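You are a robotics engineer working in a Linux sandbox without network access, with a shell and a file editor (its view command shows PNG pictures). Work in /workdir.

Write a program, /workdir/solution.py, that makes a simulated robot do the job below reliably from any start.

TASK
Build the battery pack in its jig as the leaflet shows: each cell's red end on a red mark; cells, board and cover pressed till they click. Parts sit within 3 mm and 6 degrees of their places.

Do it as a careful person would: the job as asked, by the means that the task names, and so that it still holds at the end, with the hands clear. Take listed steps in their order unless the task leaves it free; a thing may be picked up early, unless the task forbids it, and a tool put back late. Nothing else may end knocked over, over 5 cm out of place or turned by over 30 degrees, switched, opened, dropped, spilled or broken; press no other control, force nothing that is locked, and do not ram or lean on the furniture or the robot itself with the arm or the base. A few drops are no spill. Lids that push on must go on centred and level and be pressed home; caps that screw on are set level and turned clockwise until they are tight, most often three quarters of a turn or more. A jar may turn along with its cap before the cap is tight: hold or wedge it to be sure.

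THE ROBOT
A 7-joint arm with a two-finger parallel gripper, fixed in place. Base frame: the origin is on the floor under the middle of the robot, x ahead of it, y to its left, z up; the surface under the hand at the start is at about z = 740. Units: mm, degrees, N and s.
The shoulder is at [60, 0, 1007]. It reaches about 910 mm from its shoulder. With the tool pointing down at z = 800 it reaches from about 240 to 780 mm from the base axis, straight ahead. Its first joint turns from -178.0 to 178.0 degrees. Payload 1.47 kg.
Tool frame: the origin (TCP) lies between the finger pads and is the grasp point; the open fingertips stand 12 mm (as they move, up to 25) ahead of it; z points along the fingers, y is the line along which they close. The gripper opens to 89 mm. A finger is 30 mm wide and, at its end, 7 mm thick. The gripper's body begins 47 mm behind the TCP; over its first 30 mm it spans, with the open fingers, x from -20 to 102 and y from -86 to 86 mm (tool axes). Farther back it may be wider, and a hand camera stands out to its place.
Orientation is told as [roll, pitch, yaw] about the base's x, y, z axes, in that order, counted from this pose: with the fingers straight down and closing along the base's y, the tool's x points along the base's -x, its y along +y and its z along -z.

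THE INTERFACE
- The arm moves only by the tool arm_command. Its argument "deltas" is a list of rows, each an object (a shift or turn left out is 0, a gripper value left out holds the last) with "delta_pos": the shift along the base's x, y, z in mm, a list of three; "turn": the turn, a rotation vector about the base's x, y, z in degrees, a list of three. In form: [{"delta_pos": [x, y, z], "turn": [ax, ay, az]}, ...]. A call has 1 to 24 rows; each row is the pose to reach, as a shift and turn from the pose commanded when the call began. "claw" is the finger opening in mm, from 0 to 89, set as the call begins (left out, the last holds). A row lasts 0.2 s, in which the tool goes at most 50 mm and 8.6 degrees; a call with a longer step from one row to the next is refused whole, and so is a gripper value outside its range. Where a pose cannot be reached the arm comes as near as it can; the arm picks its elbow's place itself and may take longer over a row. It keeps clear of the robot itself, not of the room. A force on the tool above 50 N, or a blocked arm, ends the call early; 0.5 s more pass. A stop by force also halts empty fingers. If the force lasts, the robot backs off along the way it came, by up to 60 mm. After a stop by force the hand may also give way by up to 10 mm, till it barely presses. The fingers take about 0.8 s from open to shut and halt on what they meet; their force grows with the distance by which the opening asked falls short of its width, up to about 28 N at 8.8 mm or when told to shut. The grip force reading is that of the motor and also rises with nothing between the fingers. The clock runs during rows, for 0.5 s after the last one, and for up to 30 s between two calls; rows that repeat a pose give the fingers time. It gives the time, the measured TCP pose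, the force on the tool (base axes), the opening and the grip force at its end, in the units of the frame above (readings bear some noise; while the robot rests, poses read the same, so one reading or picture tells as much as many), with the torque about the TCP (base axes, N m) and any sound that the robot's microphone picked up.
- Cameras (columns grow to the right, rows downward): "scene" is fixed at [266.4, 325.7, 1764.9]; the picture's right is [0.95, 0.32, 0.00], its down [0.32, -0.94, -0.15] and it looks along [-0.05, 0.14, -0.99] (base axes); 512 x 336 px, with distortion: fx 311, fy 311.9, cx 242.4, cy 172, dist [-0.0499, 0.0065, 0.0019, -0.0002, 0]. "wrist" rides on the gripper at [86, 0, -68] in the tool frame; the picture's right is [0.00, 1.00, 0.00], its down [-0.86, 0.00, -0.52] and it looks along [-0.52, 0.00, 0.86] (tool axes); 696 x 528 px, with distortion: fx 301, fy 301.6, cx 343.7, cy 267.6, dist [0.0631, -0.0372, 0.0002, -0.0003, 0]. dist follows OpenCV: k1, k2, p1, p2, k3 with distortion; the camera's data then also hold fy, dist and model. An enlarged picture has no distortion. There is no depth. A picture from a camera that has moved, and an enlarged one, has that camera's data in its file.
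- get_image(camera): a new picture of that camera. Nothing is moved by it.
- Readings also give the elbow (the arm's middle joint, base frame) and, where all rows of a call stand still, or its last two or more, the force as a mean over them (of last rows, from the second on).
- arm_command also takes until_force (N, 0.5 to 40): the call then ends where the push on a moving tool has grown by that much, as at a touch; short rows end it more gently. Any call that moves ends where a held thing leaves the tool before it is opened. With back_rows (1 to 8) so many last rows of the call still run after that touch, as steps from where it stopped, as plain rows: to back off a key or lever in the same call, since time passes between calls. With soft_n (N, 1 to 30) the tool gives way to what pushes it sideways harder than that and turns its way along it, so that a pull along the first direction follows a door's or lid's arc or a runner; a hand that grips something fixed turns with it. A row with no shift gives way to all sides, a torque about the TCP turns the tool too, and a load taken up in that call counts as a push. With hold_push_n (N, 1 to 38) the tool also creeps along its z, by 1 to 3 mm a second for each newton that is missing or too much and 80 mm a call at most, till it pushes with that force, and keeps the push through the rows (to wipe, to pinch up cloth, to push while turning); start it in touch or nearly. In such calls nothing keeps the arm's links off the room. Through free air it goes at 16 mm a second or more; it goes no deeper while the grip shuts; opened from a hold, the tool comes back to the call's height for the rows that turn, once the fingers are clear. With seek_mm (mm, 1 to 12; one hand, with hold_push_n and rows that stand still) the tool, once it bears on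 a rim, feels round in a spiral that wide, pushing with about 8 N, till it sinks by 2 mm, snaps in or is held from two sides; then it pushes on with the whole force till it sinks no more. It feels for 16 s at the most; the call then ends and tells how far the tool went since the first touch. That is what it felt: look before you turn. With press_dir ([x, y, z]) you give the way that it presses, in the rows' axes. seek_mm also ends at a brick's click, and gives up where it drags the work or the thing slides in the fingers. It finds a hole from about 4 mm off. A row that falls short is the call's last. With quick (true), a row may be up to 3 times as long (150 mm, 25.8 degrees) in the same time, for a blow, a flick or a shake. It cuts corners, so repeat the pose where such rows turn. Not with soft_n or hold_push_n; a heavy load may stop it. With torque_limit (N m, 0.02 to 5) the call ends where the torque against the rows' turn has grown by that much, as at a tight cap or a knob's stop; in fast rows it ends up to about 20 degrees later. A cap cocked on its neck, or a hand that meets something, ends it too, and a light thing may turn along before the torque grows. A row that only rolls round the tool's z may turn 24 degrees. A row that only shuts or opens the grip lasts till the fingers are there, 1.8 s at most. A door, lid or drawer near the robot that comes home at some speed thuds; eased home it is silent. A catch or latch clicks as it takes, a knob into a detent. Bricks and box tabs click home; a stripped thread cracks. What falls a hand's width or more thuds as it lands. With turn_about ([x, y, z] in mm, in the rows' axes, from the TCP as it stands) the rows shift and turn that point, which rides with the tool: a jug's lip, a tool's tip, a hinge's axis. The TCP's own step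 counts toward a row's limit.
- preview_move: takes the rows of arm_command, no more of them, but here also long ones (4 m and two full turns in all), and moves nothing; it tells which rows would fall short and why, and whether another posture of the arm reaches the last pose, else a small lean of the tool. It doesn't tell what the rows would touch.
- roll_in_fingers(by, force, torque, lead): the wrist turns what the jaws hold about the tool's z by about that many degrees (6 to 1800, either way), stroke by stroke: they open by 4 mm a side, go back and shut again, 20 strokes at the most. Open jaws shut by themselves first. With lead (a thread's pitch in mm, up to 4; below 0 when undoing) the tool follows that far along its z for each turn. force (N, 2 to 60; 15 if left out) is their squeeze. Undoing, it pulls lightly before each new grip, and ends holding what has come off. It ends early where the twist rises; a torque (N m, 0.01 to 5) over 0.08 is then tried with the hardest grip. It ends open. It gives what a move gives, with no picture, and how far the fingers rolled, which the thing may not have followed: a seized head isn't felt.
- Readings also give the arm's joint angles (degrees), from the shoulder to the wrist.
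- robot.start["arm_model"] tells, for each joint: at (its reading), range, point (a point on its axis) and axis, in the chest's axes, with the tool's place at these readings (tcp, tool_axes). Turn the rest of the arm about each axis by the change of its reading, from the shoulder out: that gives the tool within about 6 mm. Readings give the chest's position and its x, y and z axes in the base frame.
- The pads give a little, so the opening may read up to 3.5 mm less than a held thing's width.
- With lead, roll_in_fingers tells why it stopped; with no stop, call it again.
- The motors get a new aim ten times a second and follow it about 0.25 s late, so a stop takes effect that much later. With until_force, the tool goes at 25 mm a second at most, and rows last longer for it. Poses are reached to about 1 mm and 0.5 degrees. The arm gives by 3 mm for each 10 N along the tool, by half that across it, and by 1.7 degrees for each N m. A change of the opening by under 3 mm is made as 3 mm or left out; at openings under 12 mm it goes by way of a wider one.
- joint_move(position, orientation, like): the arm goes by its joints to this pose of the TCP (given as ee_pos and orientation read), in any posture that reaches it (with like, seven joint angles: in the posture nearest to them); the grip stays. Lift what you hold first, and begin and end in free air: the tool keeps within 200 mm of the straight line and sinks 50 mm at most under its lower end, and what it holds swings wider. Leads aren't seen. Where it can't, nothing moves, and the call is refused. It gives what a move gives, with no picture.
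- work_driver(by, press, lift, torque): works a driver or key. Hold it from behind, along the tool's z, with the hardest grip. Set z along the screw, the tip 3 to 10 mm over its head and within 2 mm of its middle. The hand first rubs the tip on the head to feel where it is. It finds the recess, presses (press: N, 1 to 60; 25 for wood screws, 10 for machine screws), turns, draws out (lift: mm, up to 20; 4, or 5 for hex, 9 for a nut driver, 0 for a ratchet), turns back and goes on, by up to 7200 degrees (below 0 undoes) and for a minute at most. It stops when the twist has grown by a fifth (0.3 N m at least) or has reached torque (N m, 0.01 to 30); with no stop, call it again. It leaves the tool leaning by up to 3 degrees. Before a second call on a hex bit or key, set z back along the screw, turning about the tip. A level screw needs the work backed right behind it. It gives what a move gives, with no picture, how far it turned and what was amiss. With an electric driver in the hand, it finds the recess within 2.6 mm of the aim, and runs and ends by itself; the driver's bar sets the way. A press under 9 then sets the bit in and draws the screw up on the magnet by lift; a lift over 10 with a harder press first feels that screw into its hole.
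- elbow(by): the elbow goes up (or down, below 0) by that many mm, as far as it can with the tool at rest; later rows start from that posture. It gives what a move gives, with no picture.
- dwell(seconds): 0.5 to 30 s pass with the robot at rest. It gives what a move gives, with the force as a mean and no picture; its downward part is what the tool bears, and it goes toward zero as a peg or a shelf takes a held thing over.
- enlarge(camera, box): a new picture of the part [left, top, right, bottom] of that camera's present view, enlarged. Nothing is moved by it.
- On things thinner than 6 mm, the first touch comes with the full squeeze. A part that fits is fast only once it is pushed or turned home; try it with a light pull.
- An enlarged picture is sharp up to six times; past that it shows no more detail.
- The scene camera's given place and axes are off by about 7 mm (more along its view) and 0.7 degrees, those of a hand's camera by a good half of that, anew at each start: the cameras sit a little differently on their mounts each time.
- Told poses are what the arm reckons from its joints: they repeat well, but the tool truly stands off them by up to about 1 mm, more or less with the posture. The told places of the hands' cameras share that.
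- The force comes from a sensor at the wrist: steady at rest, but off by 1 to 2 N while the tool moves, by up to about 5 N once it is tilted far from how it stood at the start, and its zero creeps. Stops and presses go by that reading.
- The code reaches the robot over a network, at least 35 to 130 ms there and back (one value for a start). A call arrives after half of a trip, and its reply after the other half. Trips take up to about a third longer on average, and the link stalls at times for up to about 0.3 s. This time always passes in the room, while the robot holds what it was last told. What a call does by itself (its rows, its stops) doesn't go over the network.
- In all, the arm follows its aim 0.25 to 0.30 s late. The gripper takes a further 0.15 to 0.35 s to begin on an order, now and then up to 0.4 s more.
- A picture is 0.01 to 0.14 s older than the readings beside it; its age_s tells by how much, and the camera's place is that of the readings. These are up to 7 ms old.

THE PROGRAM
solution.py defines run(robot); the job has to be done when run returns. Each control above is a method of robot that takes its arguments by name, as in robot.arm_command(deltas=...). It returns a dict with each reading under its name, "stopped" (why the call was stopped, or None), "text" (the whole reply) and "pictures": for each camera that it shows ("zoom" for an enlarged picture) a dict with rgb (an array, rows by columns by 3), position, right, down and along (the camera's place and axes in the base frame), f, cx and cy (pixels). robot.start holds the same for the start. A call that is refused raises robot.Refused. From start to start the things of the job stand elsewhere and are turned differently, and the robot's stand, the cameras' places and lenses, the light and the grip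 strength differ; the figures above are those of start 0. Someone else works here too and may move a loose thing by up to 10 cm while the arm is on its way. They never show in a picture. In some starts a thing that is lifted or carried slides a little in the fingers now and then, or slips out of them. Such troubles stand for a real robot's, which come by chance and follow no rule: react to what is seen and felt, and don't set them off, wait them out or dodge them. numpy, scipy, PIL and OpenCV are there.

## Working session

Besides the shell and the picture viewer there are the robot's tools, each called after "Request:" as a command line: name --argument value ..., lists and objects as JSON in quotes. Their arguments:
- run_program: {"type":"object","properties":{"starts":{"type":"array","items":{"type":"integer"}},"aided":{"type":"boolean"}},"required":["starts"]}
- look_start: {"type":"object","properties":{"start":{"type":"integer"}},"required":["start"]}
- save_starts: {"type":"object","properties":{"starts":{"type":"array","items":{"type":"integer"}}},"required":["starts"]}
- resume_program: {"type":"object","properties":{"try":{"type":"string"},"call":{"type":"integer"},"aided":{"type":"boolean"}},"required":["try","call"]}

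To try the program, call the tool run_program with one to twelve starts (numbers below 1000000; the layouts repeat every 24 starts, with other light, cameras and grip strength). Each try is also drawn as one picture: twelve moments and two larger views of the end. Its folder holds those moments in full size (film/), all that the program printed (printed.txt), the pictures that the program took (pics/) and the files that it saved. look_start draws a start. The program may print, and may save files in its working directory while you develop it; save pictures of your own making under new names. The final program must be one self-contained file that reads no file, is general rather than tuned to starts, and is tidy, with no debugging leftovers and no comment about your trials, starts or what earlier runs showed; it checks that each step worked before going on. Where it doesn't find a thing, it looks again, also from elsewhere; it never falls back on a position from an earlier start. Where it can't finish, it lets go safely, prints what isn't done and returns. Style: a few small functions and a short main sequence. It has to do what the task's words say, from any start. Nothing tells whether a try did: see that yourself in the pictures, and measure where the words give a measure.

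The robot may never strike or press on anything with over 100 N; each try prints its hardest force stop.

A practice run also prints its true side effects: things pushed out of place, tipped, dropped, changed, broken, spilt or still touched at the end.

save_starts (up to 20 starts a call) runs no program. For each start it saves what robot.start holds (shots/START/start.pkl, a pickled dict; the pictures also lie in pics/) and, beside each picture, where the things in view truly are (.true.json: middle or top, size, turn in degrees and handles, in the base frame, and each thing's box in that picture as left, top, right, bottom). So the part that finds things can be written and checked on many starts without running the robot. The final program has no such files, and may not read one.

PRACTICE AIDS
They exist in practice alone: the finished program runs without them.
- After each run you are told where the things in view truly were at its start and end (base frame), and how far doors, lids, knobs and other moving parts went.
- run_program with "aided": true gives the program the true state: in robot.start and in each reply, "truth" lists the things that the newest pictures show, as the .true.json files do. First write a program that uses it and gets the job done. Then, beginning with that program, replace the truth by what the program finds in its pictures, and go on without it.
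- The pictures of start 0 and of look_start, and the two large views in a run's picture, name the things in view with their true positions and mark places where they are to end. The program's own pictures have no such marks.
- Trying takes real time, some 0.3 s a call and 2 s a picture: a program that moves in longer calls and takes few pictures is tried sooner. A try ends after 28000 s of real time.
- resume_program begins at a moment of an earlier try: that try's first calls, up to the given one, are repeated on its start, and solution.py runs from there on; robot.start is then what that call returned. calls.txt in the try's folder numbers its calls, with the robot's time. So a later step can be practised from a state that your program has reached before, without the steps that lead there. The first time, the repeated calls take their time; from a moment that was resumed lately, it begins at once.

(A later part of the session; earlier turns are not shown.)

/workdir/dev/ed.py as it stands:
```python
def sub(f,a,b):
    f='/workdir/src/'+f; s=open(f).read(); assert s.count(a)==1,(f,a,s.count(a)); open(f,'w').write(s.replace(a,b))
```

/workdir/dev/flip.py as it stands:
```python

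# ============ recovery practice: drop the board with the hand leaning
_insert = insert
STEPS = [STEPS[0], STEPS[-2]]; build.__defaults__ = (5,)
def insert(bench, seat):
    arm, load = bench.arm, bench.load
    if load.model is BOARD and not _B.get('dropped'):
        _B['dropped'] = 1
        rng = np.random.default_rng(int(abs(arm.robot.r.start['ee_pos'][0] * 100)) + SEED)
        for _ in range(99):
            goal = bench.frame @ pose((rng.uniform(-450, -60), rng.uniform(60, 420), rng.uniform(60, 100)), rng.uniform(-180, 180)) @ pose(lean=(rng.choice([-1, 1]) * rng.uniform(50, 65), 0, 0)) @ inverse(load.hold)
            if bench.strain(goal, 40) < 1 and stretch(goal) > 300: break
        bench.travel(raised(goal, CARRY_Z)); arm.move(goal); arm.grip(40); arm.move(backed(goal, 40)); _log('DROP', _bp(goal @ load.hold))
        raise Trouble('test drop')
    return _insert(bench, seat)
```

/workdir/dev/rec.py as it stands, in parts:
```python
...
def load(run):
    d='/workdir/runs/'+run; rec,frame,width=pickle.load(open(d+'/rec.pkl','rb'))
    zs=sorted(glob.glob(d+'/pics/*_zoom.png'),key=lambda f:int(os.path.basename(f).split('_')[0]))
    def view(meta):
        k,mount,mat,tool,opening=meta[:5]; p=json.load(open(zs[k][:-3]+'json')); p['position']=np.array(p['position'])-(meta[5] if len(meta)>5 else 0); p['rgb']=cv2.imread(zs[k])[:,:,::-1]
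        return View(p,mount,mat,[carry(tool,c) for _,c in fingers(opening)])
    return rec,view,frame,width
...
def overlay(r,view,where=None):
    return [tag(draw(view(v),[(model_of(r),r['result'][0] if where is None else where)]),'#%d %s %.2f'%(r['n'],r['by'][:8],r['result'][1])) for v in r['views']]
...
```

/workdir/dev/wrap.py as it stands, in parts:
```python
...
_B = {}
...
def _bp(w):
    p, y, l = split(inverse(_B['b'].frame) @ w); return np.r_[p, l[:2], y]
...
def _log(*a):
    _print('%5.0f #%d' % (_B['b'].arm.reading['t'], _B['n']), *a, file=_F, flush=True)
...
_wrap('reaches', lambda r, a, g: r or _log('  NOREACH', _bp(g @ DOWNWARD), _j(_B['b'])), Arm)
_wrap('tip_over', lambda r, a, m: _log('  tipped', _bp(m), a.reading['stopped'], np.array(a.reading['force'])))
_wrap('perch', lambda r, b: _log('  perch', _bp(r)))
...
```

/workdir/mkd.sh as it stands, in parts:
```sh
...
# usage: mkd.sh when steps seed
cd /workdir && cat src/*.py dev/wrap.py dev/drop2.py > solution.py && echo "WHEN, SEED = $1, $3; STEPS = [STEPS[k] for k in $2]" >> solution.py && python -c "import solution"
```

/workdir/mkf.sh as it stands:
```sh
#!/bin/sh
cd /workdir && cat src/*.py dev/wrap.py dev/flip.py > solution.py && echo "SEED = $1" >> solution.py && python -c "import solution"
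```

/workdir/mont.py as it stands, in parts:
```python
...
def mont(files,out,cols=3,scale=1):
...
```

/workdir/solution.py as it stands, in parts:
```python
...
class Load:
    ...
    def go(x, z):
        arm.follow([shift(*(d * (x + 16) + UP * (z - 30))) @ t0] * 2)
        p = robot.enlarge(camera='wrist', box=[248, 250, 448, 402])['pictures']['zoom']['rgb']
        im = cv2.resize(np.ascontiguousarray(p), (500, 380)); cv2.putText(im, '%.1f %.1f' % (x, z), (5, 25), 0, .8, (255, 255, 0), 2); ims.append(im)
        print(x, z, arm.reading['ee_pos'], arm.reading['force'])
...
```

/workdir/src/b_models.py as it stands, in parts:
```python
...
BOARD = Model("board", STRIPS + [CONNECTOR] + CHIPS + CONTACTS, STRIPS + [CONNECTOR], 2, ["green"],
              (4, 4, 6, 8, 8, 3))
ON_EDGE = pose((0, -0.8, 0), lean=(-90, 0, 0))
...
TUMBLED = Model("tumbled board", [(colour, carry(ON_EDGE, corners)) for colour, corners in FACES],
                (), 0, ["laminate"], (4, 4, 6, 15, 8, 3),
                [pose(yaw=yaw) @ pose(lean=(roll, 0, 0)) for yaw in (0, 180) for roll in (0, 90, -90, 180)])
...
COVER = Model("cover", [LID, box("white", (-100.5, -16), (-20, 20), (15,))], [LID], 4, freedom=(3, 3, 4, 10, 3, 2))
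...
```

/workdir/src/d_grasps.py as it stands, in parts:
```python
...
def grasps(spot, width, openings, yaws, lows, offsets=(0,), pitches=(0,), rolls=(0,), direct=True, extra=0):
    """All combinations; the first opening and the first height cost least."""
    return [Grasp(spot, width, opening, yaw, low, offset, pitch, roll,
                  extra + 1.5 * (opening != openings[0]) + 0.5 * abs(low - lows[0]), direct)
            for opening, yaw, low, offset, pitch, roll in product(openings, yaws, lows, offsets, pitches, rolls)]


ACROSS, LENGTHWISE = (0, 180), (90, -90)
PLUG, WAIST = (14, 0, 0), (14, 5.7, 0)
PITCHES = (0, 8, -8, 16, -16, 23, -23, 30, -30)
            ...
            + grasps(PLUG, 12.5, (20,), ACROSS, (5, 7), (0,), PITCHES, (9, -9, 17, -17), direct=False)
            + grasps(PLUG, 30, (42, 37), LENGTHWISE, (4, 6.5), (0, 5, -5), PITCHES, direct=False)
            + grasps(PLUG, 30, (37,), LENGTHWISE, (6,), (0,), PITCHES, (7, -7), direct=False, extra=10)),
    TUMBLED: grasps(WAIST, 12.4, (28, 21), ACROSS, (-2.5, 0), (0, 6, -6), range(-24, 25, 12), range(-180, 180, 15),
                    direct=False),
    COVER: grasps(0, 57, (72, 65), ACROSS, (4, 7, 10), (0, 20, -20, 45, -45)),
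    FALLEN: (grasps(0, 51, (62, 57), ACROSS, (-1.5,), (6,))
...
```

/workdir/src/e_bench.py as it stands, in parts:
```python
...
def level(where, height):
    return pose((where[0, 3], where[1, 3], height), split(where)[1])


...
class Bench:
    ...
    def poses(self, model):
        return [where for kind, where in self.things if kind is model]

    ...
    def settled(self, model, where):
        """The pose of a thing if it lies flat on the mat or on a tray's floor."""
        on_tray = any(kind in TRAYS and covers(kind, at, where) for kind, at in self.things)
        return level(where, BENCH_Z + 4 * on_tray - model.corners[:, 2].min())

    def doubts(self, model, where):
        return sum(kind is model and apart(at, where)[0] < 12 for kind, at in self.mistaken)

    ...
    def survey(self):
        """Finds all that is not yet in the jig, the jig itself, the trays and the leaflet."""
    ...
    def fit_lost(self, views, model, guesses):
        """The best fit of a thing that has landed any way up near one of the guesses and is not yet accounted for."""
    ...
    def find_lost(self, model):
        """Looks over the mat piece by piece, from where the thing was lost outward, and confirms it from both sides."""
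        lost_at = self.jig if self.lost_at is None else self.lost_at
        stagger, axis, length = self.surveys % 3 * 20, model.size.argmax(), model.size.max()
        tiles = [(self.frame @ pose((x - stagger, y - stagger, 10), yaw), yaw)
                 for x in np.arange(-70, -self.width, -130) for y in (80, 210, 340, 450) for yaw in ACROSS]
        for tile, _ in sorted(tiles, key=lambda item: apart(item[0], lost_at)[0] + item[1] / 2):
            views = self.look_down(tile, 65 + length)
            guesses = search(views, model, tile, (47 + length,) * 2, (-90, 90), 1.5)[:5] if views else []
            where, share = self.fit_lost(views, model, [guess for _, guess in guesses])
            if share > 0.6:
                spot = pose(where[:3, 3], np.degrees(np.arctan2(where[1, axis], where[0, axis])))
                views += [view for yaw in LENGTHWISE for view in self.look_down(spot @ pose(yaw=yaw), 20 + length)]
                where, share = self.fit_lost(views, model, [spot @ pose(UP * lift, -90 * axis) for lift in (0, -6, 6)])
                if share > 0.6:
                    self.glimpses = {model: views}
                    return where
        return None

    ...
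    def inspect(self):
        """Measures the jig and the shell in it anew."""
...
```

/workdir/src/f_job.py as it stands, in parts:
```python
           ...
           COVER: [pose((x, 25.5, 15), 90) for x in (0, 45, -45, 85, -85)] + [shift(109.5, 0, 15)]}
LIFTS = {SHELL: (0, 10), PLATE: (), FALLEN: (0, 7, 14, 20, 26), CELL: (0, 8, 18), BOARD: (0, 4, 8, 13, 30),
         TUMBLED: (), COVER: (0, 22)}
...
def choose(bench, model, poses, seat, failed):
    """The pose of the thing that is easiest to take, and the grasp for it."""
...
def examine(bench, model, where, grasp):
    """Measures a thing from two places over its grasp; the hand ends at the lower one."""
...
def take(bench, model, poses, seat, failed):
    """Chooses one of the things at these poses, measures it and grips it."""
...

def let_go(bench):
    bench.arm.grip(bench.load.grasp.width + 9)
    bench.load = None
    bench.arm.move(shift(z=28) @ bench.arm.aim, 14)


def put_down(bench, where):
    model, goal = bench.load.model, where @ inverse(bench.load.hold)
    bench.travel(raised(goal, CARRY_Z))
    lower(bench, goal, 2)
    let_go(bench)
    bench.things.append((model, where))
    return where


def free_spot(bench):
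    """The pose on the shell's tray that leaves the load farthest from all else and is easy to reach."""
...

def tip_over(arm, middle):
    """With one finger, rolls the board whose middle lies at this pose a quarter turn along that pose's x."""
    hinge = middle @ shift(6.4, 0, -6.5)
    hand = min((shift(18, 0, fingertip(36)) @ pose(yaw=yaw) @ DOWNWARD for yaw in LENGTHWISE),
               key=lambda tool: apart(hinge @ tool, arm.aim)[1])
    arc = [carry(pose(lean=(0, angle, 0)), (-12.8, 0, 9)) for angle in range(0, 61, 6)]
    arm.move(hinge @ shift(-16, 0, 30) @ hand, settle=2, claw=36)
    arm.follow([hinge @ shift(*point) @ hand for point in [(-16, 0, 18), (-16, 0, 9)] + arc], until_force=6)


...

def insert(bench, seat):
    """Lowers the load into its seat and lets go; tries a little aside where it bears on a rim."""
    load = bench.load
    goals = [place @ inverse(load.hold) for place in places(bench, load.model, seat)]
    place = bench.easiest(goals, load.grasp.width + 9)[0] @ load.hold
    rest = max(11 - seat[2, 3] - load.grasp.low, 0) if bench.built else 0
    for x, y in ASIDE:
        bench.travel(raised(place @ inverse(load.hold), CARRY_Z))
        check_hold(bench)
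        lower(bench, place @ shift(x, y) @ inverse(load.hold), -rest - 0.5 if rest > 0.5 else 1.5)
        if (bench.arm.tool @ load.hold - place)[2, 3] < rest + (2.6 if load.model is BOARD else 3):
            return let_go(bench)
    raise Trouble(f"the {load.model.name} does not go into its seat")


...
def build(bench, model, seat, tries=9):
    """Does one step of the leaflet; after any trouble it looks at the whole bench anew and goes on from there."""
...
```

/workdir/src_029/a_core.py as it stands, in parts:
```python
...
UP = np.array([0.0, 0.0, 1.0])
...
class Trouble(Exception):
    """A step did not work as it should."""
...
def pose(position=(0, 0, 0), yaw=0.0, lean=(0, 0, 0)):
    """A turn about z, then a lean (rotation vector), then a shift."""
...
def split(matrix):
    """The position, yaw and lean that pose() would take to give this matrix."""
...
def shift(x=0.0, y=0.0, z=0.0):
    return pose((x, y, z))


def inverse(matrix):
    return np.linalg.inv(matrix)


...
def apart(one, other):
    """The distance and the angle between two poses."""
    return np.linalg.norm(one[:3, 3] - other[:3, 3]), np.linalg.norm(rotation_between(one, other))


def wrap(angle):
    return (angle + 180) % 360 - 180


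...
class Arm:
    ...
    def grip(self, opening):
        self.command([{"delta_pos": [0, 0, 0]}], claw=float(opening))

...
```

View /workdir/runs/037_start1/steps.png

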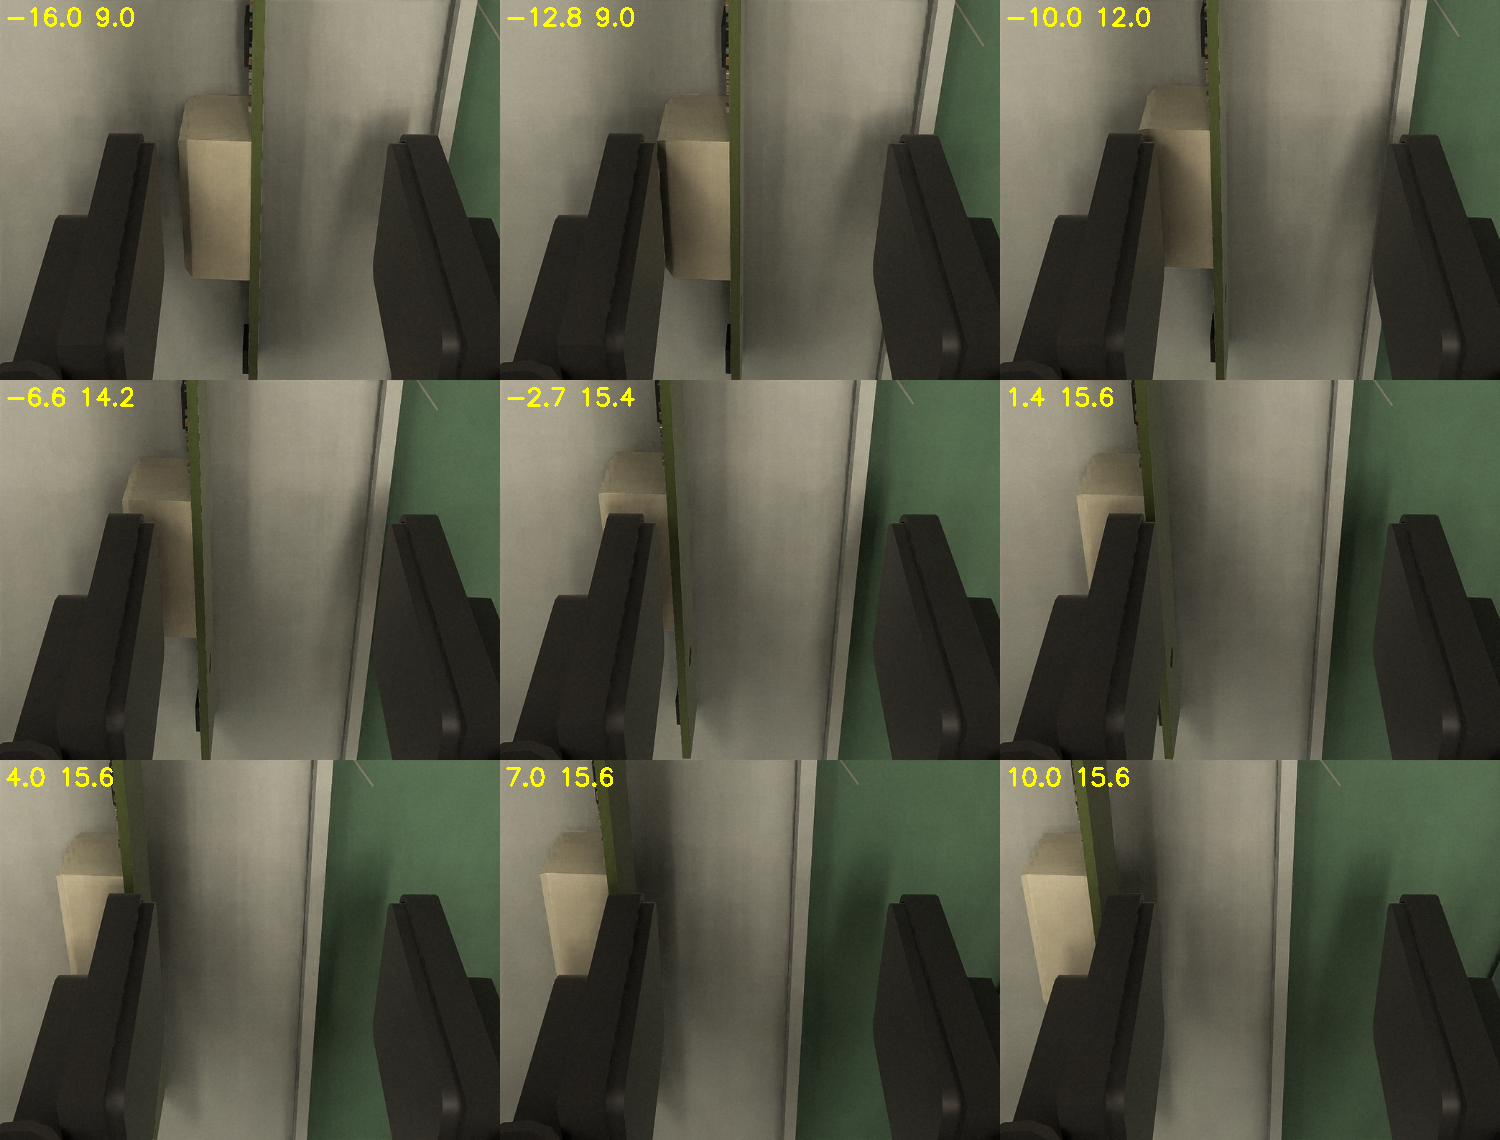

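```bash
cd /workdir && python - <<'EOF'
s=open('solution.py').read()
import re
s=re.sub(r"for x, z in \[\(-16, 9\)\].*: go\(x, z\)", "for x, z in [(-16, 3)] + [(-16 + k * 2.5, min(3 + k * 1.25, 12)) for k in range(2, 10)]: go(x, z)", s)
open('solution.py','w').write(s)
EOF
```

```text
(no output)
```

Request:
resume_program --try "036_start1" --call 366

```text
start 1: the program ran to its end; ended at 512 s after 18 calls; force stops 0; side effects: none; picture: runs/038_start1/film.png
truly, at the start (base frame, mm): battery jig middle [568.0, 107.0, 749.0], turned -99.0 degrees; battery shell middle [430.0, 107.0, 756.0], turned -88.0 degrees; contact plate middle [589.0, -93.0, 753.0], turned -90.0 degrees; contact plate middle [589.0, -135.0, 753.0], turned -90.0 degrees; contact plate middle [589.0, -177.0, 753.0], turned -90.0 degrees; contact plate middle [588.0, -219.0, 753.0], turned -90.0 degrees; protection board middle [699.0, -316.0, 746.0], turned 4.0 degrees; battery cover middle [342.0, 104.0, 751.0], turned -88.0 degrees; lithium cell middle [310.0, -321.0, 749.0], turned 69.0 degrees; lithium cell middle [388.0, -336.0, 749.0], turned -136.0 degrees; lithium cell middle [380.0, -105.0, 753.0], turned 90.0 degrees; lithium cell middle [380.0, -205.0, 753.0], turned -90.0 degrees; lithium cell middle [432.0, -105.0, 753.0], turned -90.0 degrees; lithium cell middle [270.0, -31.0, 749.0], turned 90.0 degrees; shell tray middle [386.0, 106.0, 743.0], turned -88.0 degrees; print key middle [667.0, 310.0, 831.0], slid to -0.0 (shut 0.0, open 2.0)
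truly, at the end (base frame, mm): battery jig middle [568.0, 107.0, 749.0], turned -99.0 degrees; battery shell middle [568.0, 107.0, 764.0], turned -99.0 degrees; protection board middle [446.0, 108.0, 750.0], turned -88.0 degrees; battery cover middle [342.0, 104.0, 751.0], turned -88.0 degrees; lithium cell middle [310.0, -321.0, 749.0], turned 69.0 degrees; lithium cell middle [388.0, -336.0, 749.0], turned -136.0 degrees; lithium cell middle [380.0, -105.0, 753.0], turned 90.0 degrees; lithium cell middle [380.0, -205.0, 753.0], turned -90.0 degrees; lithium cell middle [432.0, -105.0, 753.0], turned -90.0 degrees; lithium cell middle [270.0, -31.0, 749.0], turned 90.0 degrees; shell tray middle [386.0, 106.0, 743.0], turned -88.0 degrees; cell tray middle [380.0, -155.0, 747.0], turned -90.0 degrees; plate tray middle [559.0, -155.0, 746.0], turned -90.0 degrees; label printer middle [705.0, 338.0, 802.0], turned -90.0 degrees; battery leaflet middle [830.0, 35.0, 873.0], turned -96.0 degrees; laptop service cover middle [487.0, 500.0, 761.0], turned -94.0 degrees
truly, parts that move: print key slides from 0 (shut) to 2 (open) mm: -0 at the start, -0 to -0 on the way, -0 at the end
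-16 3 [444.0, 93.6, 771.6] [0.1, -0.5, -0.1]
-11.0 5.5 [448.9, 93.4, 773.9] [-0.2, -0.7, -0.3]
-8.5 6.75 [452.5, 93.3, 775.3] [-0.1, -0.5, -0.2]
-6.0 8.0 [454.6, 93.4, 777.2] [-0.3, -0.7, -0.5]
-3.5 9.25 [456.4, 94.2, 778.4] [-0.1, -0.6, -0.1]
-1.0 10.5 [459.4, 94.0, 779.7] [-0.3, -0.9, 0.6]
1.5 11.75 [461.8, 94.2, 780.5] [0.0, -0.8, -0.2]
4.0 12 [464.3, 94.3, 780.9] [0.1, -0.7, -0.2]
6.5 12 [466.4, 94.1, 780.6] [0.1, -0.6, -0.3]
```

```bash
cd /workdir && python -c "
import cv2; i=cv2.imread('runs/038_start1/steps.png'); cv2.imwrite('pics/a.png',cv2.resize(i,None,fx=.65,fy=.65))"
```

```text
(no output)
```

View /workdir/pics/a.png

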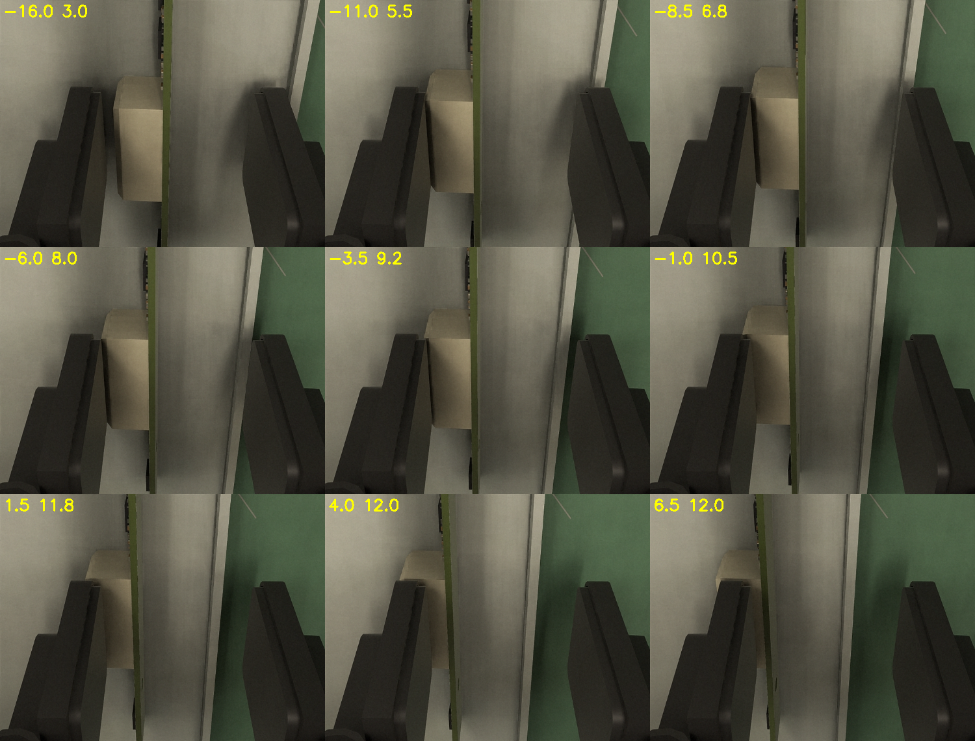

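```bash
cd /workdir/dev && python - <<'EOF'
from ed import sub
s=open('/workdir/src/f_job.py').read()
a=s.index('def tip_over'); b=s.index('def insert')
s=s[:a]+'''def tip_over(bench, tumbled, failed):
    """Sets the board over an edge of the cover, from where it tips a quarter turn toward lying face up."""
    cover = examine(bench, COVER, *choose(bench, COVER, bench.poses(COVER), shift(), []))
    take(bench, TUMBLED, [tumbled], shift(), failed)
    _, sideways, upward = (inverse(bench.arm.tool @ bench.load.hold) @ bench.load.origin)[:3, 1]
    spot = free_spot(bench)
    if upward < 0.7:
        brink = min((cover @ pose(yaw=yaw) @ BRINK for yaw in ACROSS), key=lambda at: apart(at, spot)[0])
        spot = brink @ pose(yaw=180 * (sideways > 0)) @ inverse(pose(WAIST))
    bench.lost_at = put_down(bench, spot, 50)


def next_board(bench, failed):
    """Where the board lies face up; if it is not seen so, it is searched for and tipped over."""
    for _ in range(4 * all(bench.doubts(BOARD, where) for where in bench.poses(BOARD))):
        found = bench.find_lost(TUMBLED)
        if found is None:
            break
        if found[2, 1] > 0.7:
            return [found @ ON_EDGE]
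        tip_over(bench, found, failed)
    return bench.poses(BOARD)


'''+s[b:]
open('/workdir/src/f_job.py','w').write(s)
sub('f_job.py','''def let_go(bench):
    bench.arm.grip(bench.load.grasp.width + 9)''','''def let_go(bench, slack=9):
    bench.arm.grip(bench.load.grasp.width + slack)''')
sub('f_job.py','def put_down(bench, where):','def put_down(bench, where, slack=9):')
sub('f_job.py','''    let_go(bench)
    bench.things.append''','''    let_go(bench, slack)
    bench.things.append''')
sub('f_job.py','LIFTS = {','BRINK = shift(0, 31, 21.5)\nLIFTS = {')
w=open('/workdir/dev/wrap.py').read()
w=w.replace("lambda r, a, m: _log('  tipped', _bp(m), a.reading['stopped'], np.array(a.reading['force']))","lambda r, b, *a: _log('  tipped', _bp(b.lost_at))")
open('/workdir/dev/wrap.py','w').write(w)
open('/workdir/dev/flip.py','w').write('''
# ============ recovery practice: topple the board off the cover, several times
STEPS = [STEPS[0], STEPS[-2]]; build.__defaults__ = (5,)
_insert = insert
def insert(bench, seat):
    if bench.load.model is BOARD and _B.get('dropped', 0) < 2:
        _B['dropped'] = _B.get('dropped', 0) + 1
        cover = level(bench.poses(COVER)[0], 744); spot = free_spot(bench)
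        brink = min((cover @ pose(yaw=yaw) @ shift(0, 32, 15) for yaw in ACROSS), key=lambda at: apart(at, spot)[0])
        bench.lost_at = put_down(bench, brink @ pose(yaw=180 * _B['dropped']) @ shift(-14), 50); _log('DROP')
        raise Trouble('test drop')
    return _insert(bench, seat)
''')
EOF
cd .. ; ./mkf.sh 5
```

```text
(no output)
```

Request:
run_program --starts '[1,6]'

```text
start 1: the program ran to its end; ended at 386 s after 314 calls; force stops 0; side effects: none; picture: runs/039_start1/film.png
truly, at the start (base frame, mm): battery jig middle [568.0, 107.0, 749.0], turned -99.0 degrees; battery shell middle [430.0, 107.0, 756.0], turned -88.0 degrees; contact plate middle [589.0, -93.0, 753.0], turned -90.0 degrees; contact plate middle [589.0, -135.0, 753.0], turned -90.0 degrees; contact plate middle [589.0, -177.0, 753.0], turned -90.0 degrees; contact plate middle [588.0, -219.0, 753.0], turned -90.0 degrees; protection board middle [699.0, -316.0, 746.0], turned 4.0 degrees; battery cover middle [342.0, 104.0, 751.0], turned -88.0 degrees; lithium cell middle [310.0, -321.0, 749.0], turned 69.0 degrees; lithium cell middle [388.0, -336.0, 749.0], turned -136.0 degrees; lithium cell middle [380.0, -105.0, 753.0], turned 90.0 degrees; lithium cell middle [380.0, -205.0, 753.0], turned -90.0 degrees; lithium cell middle [432.0, -105.0, 753.0], turned -90.0 degrees; lithium cell middle [270.0, -31.0, 749.0], turned 90.0 degrees; shell tray middle [386.0, 106.0, 743.0], turned -88.0 degrees; print key middle [667.0, 310.0, 831.0], slid to -0.0 (shut 0.0, open 2.0)
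truly, at the end (base frame, mm): battery jig middle [568.0, 107.0, 749.0], turned -99.0 degrees; battery shell middle [568.0, 107.0, 764.0], turned -99.0 degrees; protection board middle [374.0, 92.0, 750.0], turned 91.0 degrees; battery cover middle [339.0, 105.0, 751.0], turned -89.0 degrees; lithium cell middle [310.0, -321.0, 749.0], turned 69.0 degrees; lithium cell middle [388.0, -336.0, 749.0], turned -136.0 degrees; lithium cell middle [380.0, -105.0, 753.0], turned 90.0 degrees; lithium cell middle [380.0, -205.0, 753.0], turned -90.0 degrees; lithium cell middle [432.0, -105.0, 753.0], turned -90.0 degrees; lithium cell middle [270.0, -31.0, 749.0], turned 90.0 degrees; shell tray middle [386.0, 106.0, 743.0], turned -88.0 degrees; cell tray middle [380.0, -155.0, 747.0], turned -90.0 degrees; plate tray middle [557.0, -156.0, 746.0], turned -90.0 degrees; label printer middle [705.0, 338.0, 802.0], turned -90.0 degrees; laptop service cover middle [487.0, 500.0, 761.0], turned -94.0 degrees; battery leaflet middle [830.0, 35.0, 873.0], turned -96.0 degrees
truly, parts that move: print key slides from 0 (shut) to 2 (open) mm: -0 at the start, -0 to -0 on the way, -0 at the end
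Trouble: test drop
Trouble: the tumbled board is not where it was seen
Trouble: the fingers did not shut on the tumbled board
Trouble: the fingers met something at the tumbled board
Trouble: the fingers did not shut on the tumbled board
Not done: board

start 6: the program ran to its end; ended at 643 s after 472 calls; force stops 0; side effects: none; picture: runs/039_start6/film.png
truly, at the start (base frame, mm): battery jig middle [3.0, 598.0, 749.0], turned 167.0 degrees; battery shell middle [-30.0, 436.0, 756.0], turned 1.0 degrees; contact plate middle [299.0, 636.0, 753.0], turned -2.0 degrees; contact plate middle [341.0, 635.0, 753.0], turned -2.0 degrees; contact plate middle [383.0, 634.0, 753.0], turned -2.0 degrees; protection board middle [188.0, 497.0, 746.0], turned 0.0 degrees; battery cover middle [-29.0, 348.0, 751.0], turned 1.0 degrees; lithium cell middle [306.0, 433.0, 753.0], turned -126.0 degrees; lithium cell middle [209.0, 364.0, 753.0], turned -103.0 degrees; lithium cell middle [425.0, 289.0, 749.0], turned -178.0 degrees; lithium cell middle [433.0, 434.0, 749.0], turned -48.0 degrees; lithium cell middle [431.0, 361.0, 749.0], turned 9.0 degrees; lithium cell middle [278.0, 265.0, 749.0], turned -6.0 degrees; cell tray middle [255.0, 380.0, 747.0], turned 0.0 degrees
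truly, at the end (base frame, mm): battery jig middle [3.0, 598.0, 749.0], turned 167.0 degrees; battery shell middle [3.0, 598.0, 764.0], turned -13.0 degrees; contact plate middle [341.0, 635.0, 753.0], turned -2.0 degrees; contact plate middle [383.0, 634.0, 753.0], turned -2.0 degrees; protection board middle [-17.0, 384.0, 750.0], turned -179.0 degrees; battery cover middle [-29.0, 348.0, 751.0], turned 1.0 degrees; lithium cell middle [306.0, 433.0, 753.0], turned -126.0 degrees; lithium cell middle [209.0, 364.0, 753.0], turned -103.0 degrees; lithium cell middle [425.0, 289.0, 749.0], turned -178.0 degrees; lithium cell middle [433.0, 434.0, 749.0], turned -48.0 degrees; lithium cell middle [431.0, 361.0, 749.0], turned 9.0 degrees; lithium cell middle [278.0, 265.0, 749.0], turned -6.0 degrees; shell tray middle [-29.0, 392.0, 743.0], turned 1.0 degrees; cell tray middle [255.0, 380.0, 747.0], turned 0.0 degrees; label printer middle [-238.0, 705.0, 802.0], turned 0.0 degrees; laptop service cover middle [-400.0, 487.0, 761.0], turned -4.0 degrees
truly, parts that move: print key slides from 0 (shut) to 2 (open) mm: -0 at the start, -0 to -0 on the way, -0 at the end
Trouble: test drop
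Trouble: the board is not where it was seen
Trouble: the board is not where it was seen
Trouble: the fingers did not shut on the tumbled board
Trouble: the fingers did not shut on the tumbled board
Not done: board
```

```bash
cd /workdir && for s in 1 6; do sed -n '/DROP/,$p' runs/039_start$s/log.txt | grep -v "inspect\|straighten\|NOREACH\|locate jig\|sits False\|survey\|locate cover\|hold" | sed -E 's/ F \[.*//; s/ +/ /g; s/ moved.*//; s/ dev .*//' | cut -c1-120; done
```

```text
 104 #84 DROP
 104 #84 >>> Trouble: test drop
 162 #134 find_lost (array([-518.8, 117.5, 12.9, 163.7, 4.2, 1.6]), [0.0, 0.28, -0.96])
 180 #148 locate tumbled board share 0.44 [-518.8 118.2 12.8 157. 3.7 1.2]
 180 #148 >>> Trouble: the tumbled board is not where it was seen
 222 #185 find_lost (array([-490.8, 123.4, 11.6, -157.3, -3.3, -179. ]), [-0.0, 0.39, -0.92])
 244 #200 locate tumbled board share 0.64 [-490.8 123.4 11.7 -157.2 -3.1 -179.1]
 251 #204 >>> Trouble: the fingers did not shut on the tumbled board
 294 #242 find_lost (array([-490.9, 117.8, 9.8, 158.4, 80.9, -127. ]), [-0.02, -0.03, -1.0])
 308 #255 locate tumbled board share 0.75 [-490.9 117.6 10.2 169. 51.1 -147.5]
 314 #257 touch True tool-goal [ 1.5 -1.8 2.5] z 776.8
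 314 #257 >>> Trouble: the fingers met something at the tumbled board
 362 #296 find_lost (array([-490.9, 120.8, 11.3, -156.9, -1.8, -179.5]), [-0.0, 0.39, -0.92])
 376 #309 locate tumbled board share 0.65 [-491. 120.8 11.5 -156.8 -2. -179.4]
 385 #313 >>> Trouble: the fingers did not shut on the tumbled board
 386 #314 >>> Not done: board
 102 #84 DROP
 102 #84 >>> Trouble: test drop
 238 #184 find_lost (array([-548.8, 137.6, 8.2, 66.4, -0.9, 1.3]), [0.03, 0.92, 0.4])
 243 #190 locate board share 0.11 [-548.9 135.9 4.5 -35.8 1. -1.9]
 243 #190 >>> Trouble: the board is not where it was seen
 338 #265 find_lost (array([-521.2, 138.3, 9.4, -108.3, 4.7, 173.9]), [-0.06, 0.95, -0.32])
 351 #272 locate board share 0.11 [-519.9 135.9 5.8 -23.5 -1.9 179.2]
 351 #272 >>> Trouble: the board is not where it was seen
 541 #396 find_lost (array([-515.6, 135.8, 10.6, -163.5, 31.4, 158.8]), [-0.04, 0.23, -0.97])
 554 #409 locate tumbled board share 0.66 [-515.9 134.3 11.3 170.1 50.1 -145.7]
 562 #413 >>> Trouble: the fingers did not shut on the tumbled board
 615 #453 find_lost (array([-516. , 134.1, 10.6, -163.8, -0.7, 179.8]), [-0.0, 0.28, -0.96])
 633 #467 locate tumbled board share 0.64 [-515.8 134.3 10.2 -163.9 0.7 178.9]
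 641 #471 >>> Trouble: the fingers did not shut on the tumbled board
 643 #472 >>> Not done: board
```

```bash
cd /workdir/dev && python - <<'EOF'
from rec import *
ims=[]
for a in ['039_start1:185:tumbled','039_start6:184:tumbled']:
    run,n,name=a.split(':'); rec,view,frame,width=load(run)
    rs=[r for r in rec if r['n']==int(n) and r['name'].startswith(name) and r['by']!='pick_out']
    ims+=overlay(max(rs,key=lambda r:r['result'][1]),view)
mont(ims,'/workdir/pics/a.png',3,.65)
EOF
```

```text
(no output)
```

View /workdir/pics/a.png

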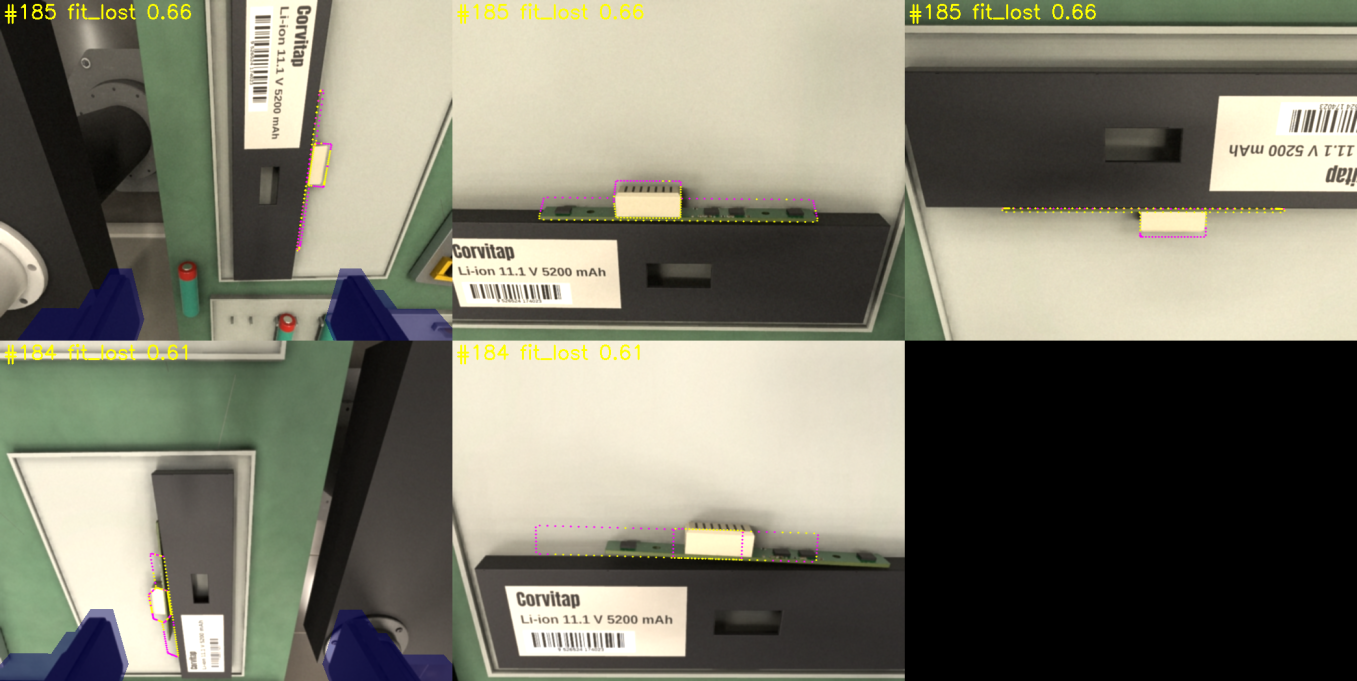

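```bash
cd /workdir/dev && python - <<'EOF'
from ed import sub
s=open('/workdir/src/f_job.py').read()
a=s.index('def tip_over'); b=s.index('def insert')
s=s[:a]+'''def tip_over(bench, tumbled, failed):
    """Sets the board over an edge of the cover, from where it tips a quarter turn; tells where it should lie face up."""
    cover = examine(bench, COVER, *choose(bench, COVER, bench.poses(COVER), shift(), []))
    take(bench, TUMBLED, [tumbled], shift(), failed)
    _, sideways, upward = (inverse(bench.arm.tool @ bench.load.hold) @ bench.load.origin)[:3, 1]
    spot = free_spot(bench)
    if upward > 0.7:
        return bench.settled(BOARD, put_down(bench, spot))
    edge = min((cover @ pose(yaw=yaw) @ shift(y=COVER.size[1]) for yaw in ACROSS), key=lambda at: apart(at, spot)[0])
    facing = pose(yaw=180 * (sideways > 0))
    bench.lost_at = put_down(bench, edge @ shift(0, 2.5, 21.5) @ facing @ inverse(pose(WAIST)), 50)
    return edge @ shift(y=7) @ facing @ inverse(pose(PLUG))


def next_board(bench, failed):
    """Where the board lies face up; if it is not seen so, it is searched for and tipped over."""
    seen = bench.poses(BOARD)
    found = bench.find_lost(TUMBLED) if all(bench.doubts(BOARD, where) for where in seen) else None
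    if found is None:
        return seen
    bench.things = [(kind, where) for kind, where in bench.things if kind is not BOARD]
    return [found @ ON_EDGE if found[2, 1] > 0.7 else tip_over(bench, found, failed)]


'''+s[b:]
open('/workdir/src/f_job.py','w').write(s)
sub('f_job.py','BRINK = shift(0, 31, 21.5)\n','')
sub('d_grasps.py','(4, 6.5), (0, 5, -5), PITCHES','(4, 6.5), (0, 5, -5, 11, -11), PITCHES')
sub('d_grasps.py','''    TUMBLED: grasps(WAIST, 12.4, (28, 21), ACROSS, (-2.5, 0), (0, 6, -6), range(-24, 25, 12), range(-180, 180, 15),
                    direct=False),
''','''    TUMBLED: (grasps(WAIST, 12.4, (28, 21), ACROSS, (-2.5, 0), (0, 6, -6), (0, 16, -16), range(-180, 180, 15), False)
              + grasps((14, 17.5, 0), 30, (39,), LENGTHWISE, (-4.5,), rolls=(0,), direct=False, extra=6)),
''')
EOF
grep -n "lost_at" ../src/*.py | head -20
```

```text
../src/e_bench.py:32:        self.lost_at = None     # where the hand was when it last lost its load
../src/e_bench.py:219:        lost_at = self.jig if self.lost_at is None else self.lost_at
../src/e_bench.py:223:        for tile, _ in sorted(tiles, key=lambda item: apart(item[0], lost_at)[0] + item[1] / 2):
../src/f_job.py:166:        bench.load, bench.lost_at = None, bench.arm.tool
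../src/f_job.py:237:    bench.lost_at = put_down(bench, edge @ shift(0, 2.5, 21.5) @ facing @ inverse(pose(WAIST)), 50)
```

```bash
cd /workdir/dev && python - <<'EOF'
from ed import sub
s=open('/workdir/src/f_job.py').read()
a=s.index('def tip_over'); b=s.index('def insert')
s=s[:a]+'''def tip_over(bench, tumbled, failed):
    """Sets the board over an edge of the cover, from where it tips a quarter turn toward lying face up."""
    cover = examine(bench, COVER, *choose(bench, COVER, bench.poses(COVER), shift(), []))
    take(bench, TUMBLED, [tumbled], shift(), failed)
    _, sideways, upward = (inverse(bench.arm.tool @ bench.load.hold) @ bench.load.origin)[:3, 1]
    spot = free_spot(bench)
    if upward < 0.7:
        brink = min((cover @ pose(yaw=yaw) @ shift(0, 31, 21.5) for yaw in ACROSS), key=lambda at: apart(at, spot)[0])
        spot = brink @ pose(yaw=180 * (sideways > 0)) @ inverse(pose(WAIST))
    bench.lost_at = put_down(bench, spot, 45)


def next_board(bench, failed):
    """Where the board lies face up; if it is not seen so, it is searched for and tipped over."""
    seen = bench.poses(BOARD)
    found = bench.find_lost(TUMBLED) if all(bench.doubts(BOARD, where) for where in seen) else None
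    if found is None:
        return seen
    bench.things = [(kind, where) for kind, where in bench.things if kind is not BOARD]
    if found[2, 1] > 0.7:
        return [found @ ON_EDGE]
    tip_over(bench, found, failed)
    bench.survey()
    bench.inspect()
    return bench.poses(BOARD)


'''+s[b:]
open('/workdir/src/f_job.py','w').write(s)
sub('d_grasps.py','(-4.5,), rolls=(0,), direct','(-4.5,), rolls=(0, 180), direct')
sub('e_bench.py','''                where, share = self.fit_lost(views, model, [spot @ pose(UP * lift, -90 * axis) for lift in (0, -6, 6)])
''','''                nearby = [(0, 0, 0), (0, 0, -6), (0, 0, 6), (0.42 * length, 0, 0), (-0.42 * length, 0, 0)]
                where, share = self.fit_lost(views, model, [spot @ pose(near, -90 * axis) for near in nearby])
''')
EOF
cd .. ; ./mkf.sh 5
```

```text
(no output)
```

Request:
run_program --starts '[1,6]'

```text
start 1: the program ran to its end; ended at 523 s after 407 calls; force stops 0; side effects: none; picture: runs/040_start1/film.png
truly, at the start (base frame, mm): battery jig middle [568.0, 107.0, 749.0], turned -99.0 degrees; battery shell middle [430.0, 107.0, 756.0], turned -88.0 degrees; contact plate middle [589.0, -93.0, 753.0], turned -90.0 degrees; contact plate middle [589.0, -135.0, 753.0], turned -90.0 degrees; contact plate middle [589.0, -177.0, 753.0], turned -90.0 degrees; contact plate middle [588.0, -219.0, 753.0], turned -90.0 degrees; protection board middle [699.0, -316.0, 746.0], turned 4.0 degrees; battery cover middle [342.0, 104.0, 751.0], turned -88.0 degrees; lithium cell middle [310.0, -321.0, 749.0], turned 69.0 degrees; lithium cell middle [388.0, -336.0, 749.0], turned -136.0 degrees; lithium cell middle [380.0, -105.0, 753.0], turned 90.0 degrees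; lithium cell middle [380.0, -205.0, 753.0], turned -90.0 degrees; lithium cell middle [432.0, -105.0, 753.0], turned -90.0 degrees; lithium cell middle [270.0, -31.0, 749.0], turned 90.0 degrees; shell tray middle [386.0, 106.0, 743.0], turned -88.0 degrees; print key middle [667.0, 310.0, 831.0], slid to -0.0 (shut 0.0, open 2.0)
truly, at the end (base frame, mm): battery jig middle [568.0, 107.0, 749.0], turned -99.0 degrees; battery shell middle [568.0, 107.0, 764.0], turned -99.0 degrees; protection board middle [379.0, 121.0, 750.0], turned -91.0 degrees; battery cover middle [341.0, 104.0, 751.0], turned -88.0 degrees; lithium cell middle [310.0, -321.0, 749.0], turned 69.0 degrees; lithium cell middle [388.0, -336.0, 749.0], turned -136.0 degrees; lithium cell middle [380.0, -105.0, 753.0], turned 90.0 degrees; lithium cell middle [380.0, -205.0, 753.0], turned -90.0 degrees; lithium cell middle [432.0, -105.0, 753.0], turned -90.0 degrees; lithium cell middle [270.0, -31.0, 749.0], turned 90.0 degrees; shell tray middle [386.0, 106.0, 743.0], turned -88.0 degrees; cell tray middle [380.0, -155.0, 747.0], turned -90.0 degrees; plate tray middle [557.0, -156.0, 746.0], turned -90.0 degrees; label printer middle [705.0, 338.0, 802.0], turned -90.0 degrees; laptop service cover middle [487.0, 500.0, 761.0], turned -94.0 degrees; battery leaflet middle [830.0, 35.0, 873.0], turned -96.0 degrees
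truly, parts that move: print key slides from 0 (shut) to 2 (open) mm: -0 at the start, -0 to -0 on the way, -0 at the end
Trouble: test drop
Trouble: no board is in sight and in reach
Trouble: test drop
Trouble: the fingers met something at the tumbled board
Trouble: the tumbled board is not where it was seen
Not done: board

start 6: the program ran to its end; ended at 407 s after 328 calls; force stops 0; side effects: none; picture: runs/040_start6/film.png
truly, at the start (base frame, mm): battery jig middle [3.0, 598.0, 749.0], turned 167.0 degrees; battery shell middle [-30.0, 436.0, 756.0], turned 1.0 degrees; contact plate middle [299.0, 636.0, 753.0], turned -2.0 degrees; contact plate middle [341.0, 635.0, 753.0], turned -2.0 degrees; contact plate middle [383.0, 634.0, 753.0], turned -2.0 degrees; protection board middle [188.0, 497.0, 746.0], turned 0.0 degrees; battery cover middle [-29.0, 348.0, 751.0], turned 1.0 degrees; lithium cell middle [306.0, 433.0, 753.0], turned -126.0 degrees; lithium cell middle [209.0, 364.0, 753.0], turned -103.0 degrees; lithium cell middle [425.0, 289.0, 749.0], turned -178.0 degrees; lithium cell middle [433.0, 434.0, 749.0], turned -48.0 degrees; lithium cell middle [431.0, 361.0, 749.0], turned 9.0 degrees; lithium cell middle [278.0, 265.0, 749.0], turned -6.0 degrees; cell tray middle [255.0, 380.0, 747.0], turned 0.0 degrees
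truly, at the end (base frame, mm): battery jig middle [3.0, 598.0, 749.0], turned 167.0 degrees; battery shell middle [3.0, 598.0, 764.0], turned -13.0 degrees; contact plate middle [341.0, 635.0, 753.0], turned -2.0 degrees; contact plate middle [383.0, 634.0, 753.0], turned -2.0 degrees; protection board middle [-15.0, 389.0, 750.0], turned -179.0 degrees; battery cover middle [-29.0, 345.0, 751.0], turned 1.0 degrees; lithium cell middle [306.0, 433.0, 753.0], turned -126.0 degrees; lithium cell middle [209.0, 364.0, 753.0], turned -103.0 degrees; lithium cell middle [425.0, 289.0, 749.0], turned -178.0 degrees; lithium cell middle [433.0, 434.0, 749.0], turned -48.0 degrees; lithium cell middle [431.0, 361.0, 749.0], turned 9.0 degrees; lithium cell middle [278.0, 265.0, 749.0], turned -6.0 degrees; shell tray middle [-29.0, 392.0, 743.0], turned 1.0 degrees; cell tray middle [255.0, 380.0, 747.0], turned 0.0 degrees; label printer middle [-238.0, 705.0, 802.0], turned 0.0 degrees; laptop service cover middle [-400.0, 487.0, 761.0], turned -4.0 degrees
truly, parts that move: print key slides from 0 (shut) to 2 (open) mm: -0 at the start, -0 to -0 on the way, -0 at the end
Trouble: test drop
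Trouble: no board is in sight and in reach
Trouble: the fingers did not shut on the tumbled board
Trouble: the fingers did not shut on the tumbled board
Trouble: the fingers met something at the tumbled board
Not done: board
```

```bash
cd /workdir && for s in 1 6; do sed -n '/DROP/,$p' runs/040_start$s/log.txt | grep -v "inspect\|straighten\|NOREACH\|locate jig\|sits False\|survey\|locate cover\|hold" | sed -E 's/ F \[.*//; s/ +/ /g; s/ moved.*//; s/ dev .*//' | cut -c1-120; done
```

```text
 103 #84 DROP
 103 #84 >>> Trouble: test drop
 174 #138 find_lost (array([-491.6, 142.6, 16.5, 83.4, -3.6, 177.6]), [-0.0, -0.99, 0.11])
 187 #151 locate tumbled board share 0.89 [-491.5 142.6 16.6 84.5 -3.6 177.6]
 192 #154 took tumbled board w 12.7 cost 7.5 STAGE [ 14. -17.3 0. 90. -0. 180. ]
 201 #159 touch True tool-goal [ 0.4 -0. 2.2] z 789.2
 203 #161 tipped [-489.7 130.1 25.5 -0. 0. -178.7]
 216 #174 >>> Trouble: no board is in sight and in reach
 266 #213 find_lost (array([-488.6, 142.7, 10.3, 2.8, -0.2, 178.6]), [-0.0, -0.05, 1.0])
 285 #227 locate tumbled board share 0.74 [-488.6 142.4 10.5 0. -0. 178.6]
 291 #230 took tumbled board w 12.5 cost 14.3 STAGE [23. -1.7 27.6 14.6 16.2 2.1]
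 299 #235 touch True tool-goal [0.7 0.2 6.7] z 799.3
 302 #237 tipped [-489.6 129.9 25.5 -0. 0. -178.7]
 319 #256 locate board share 0.80 [-487.8 129.2 4. 0. -0. -178.8]
 326 #259 took board w 30.0 cost 7.7 STAGE [ 14. -11. 29.2 0. 0. 90. ]
 334 #264 touch True tool-goal [-0. 0.1 2. ] z 773.2
 343 #273 locate board share 0.49 [-507.1 181.4 4. 0. -0. -178.7]
 349 #276 took board w 12.0 cost 0.0 direct [14. 0. 28.5 0. 0. 0. ]
 368 #284 touch True tool-goal [ 0.4 -0. 1.6] z 787.7
 371 #286 DROP
 371 #286 >>> Trouble: test drop
 418 #325 find_lost (array([-519.9, 127. , 11.1, 21.8, -0.4, 179. ]), [-0.0, -0.37, 0.93])
 432 #338 locate tumbled board share 0.48 [-519.9 126.9 11.2 21.9 -0.4 179. ]
 437 #340 touch True tool-goal [ 4. -2.1 4.4] z 776.0
 437 #340 >>> Trouble: the fingers met something at the tumbled board
 503 #392 find_lost (array([-514.3, 128.2, 9. , 23.7, 3.7, 179.8]), [0.06, -0.4, 0.91])
 522 #406 locate tumbled board share 0.31 [-513.8 128.9 10.8 35.8 1.1 179.2]
 522 #406 >>> Trouble: the tumbled board is not where it was seen
 523 #407 >>> Not done: board
 103 #84 DROP
 103 #84 >>> Trouble: test drop
 150 #123 find_lost (array([-514.5, 146.7, 15.9, 90.2, -0.6, 179.5]), [0.0, -1.0, -0.0])
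 170 #138 locate tumbled board share 0.78 [-514.5 146.9 16.2 87.4 -0.5 179.5]
 176 #141 took tumbled board w 12.9 cost 7.5 STAGE [ 14. -17.3 0. 90. 0. 0. ]
 184 #146 touch True tool-goal [0.1 0.2 2. ] z 789.8
 186 #148 tipped [-512.8 134.5 25.5 -0. 0. -179.5]
 199 #161 >>> Trouble: no board is in sight and in reach
 246 #199 find_lost (array([-513.4, 146.2, 8. , 3.8, -2. , -177.4]), [-0.04, -0.07, 1.0])
 260 #212 locate tumbled board share 0.71 [-513.2 146.9 10.5 0. 0. -178.5]
 268 #216 >>> Trouble: the fingers did not shut on the tumbled board
 316 #255 find_lost (array([-508.9, 145.9, 10.4, 2.9, 0. , 178.8]), [0.0, -0.05, 1.0])
 330 #268 locate tumbled board share 0.71 [-513. 145.9 10.5 0. 0. 178.8]
 338 #272 >>> Trouble: the fingers did not shut on the tumbled board
 388 #312 find_lost (array([-513.3, 144.3, 10.6, 3.1, -0. , -179.8]), [-0.0, -0.05, 1.0])
 401 #325 locate tumbled board share 0.74 [-513.2 144. 10.5 0. -0. -179.9]
 406 #327 touch True tool-goal [-0.2 1.8 5.8] z 778.5
 406 #327 >>> Trouble: the fingers met something at the tumbled board
 407 #328 >>> Not done: board
```

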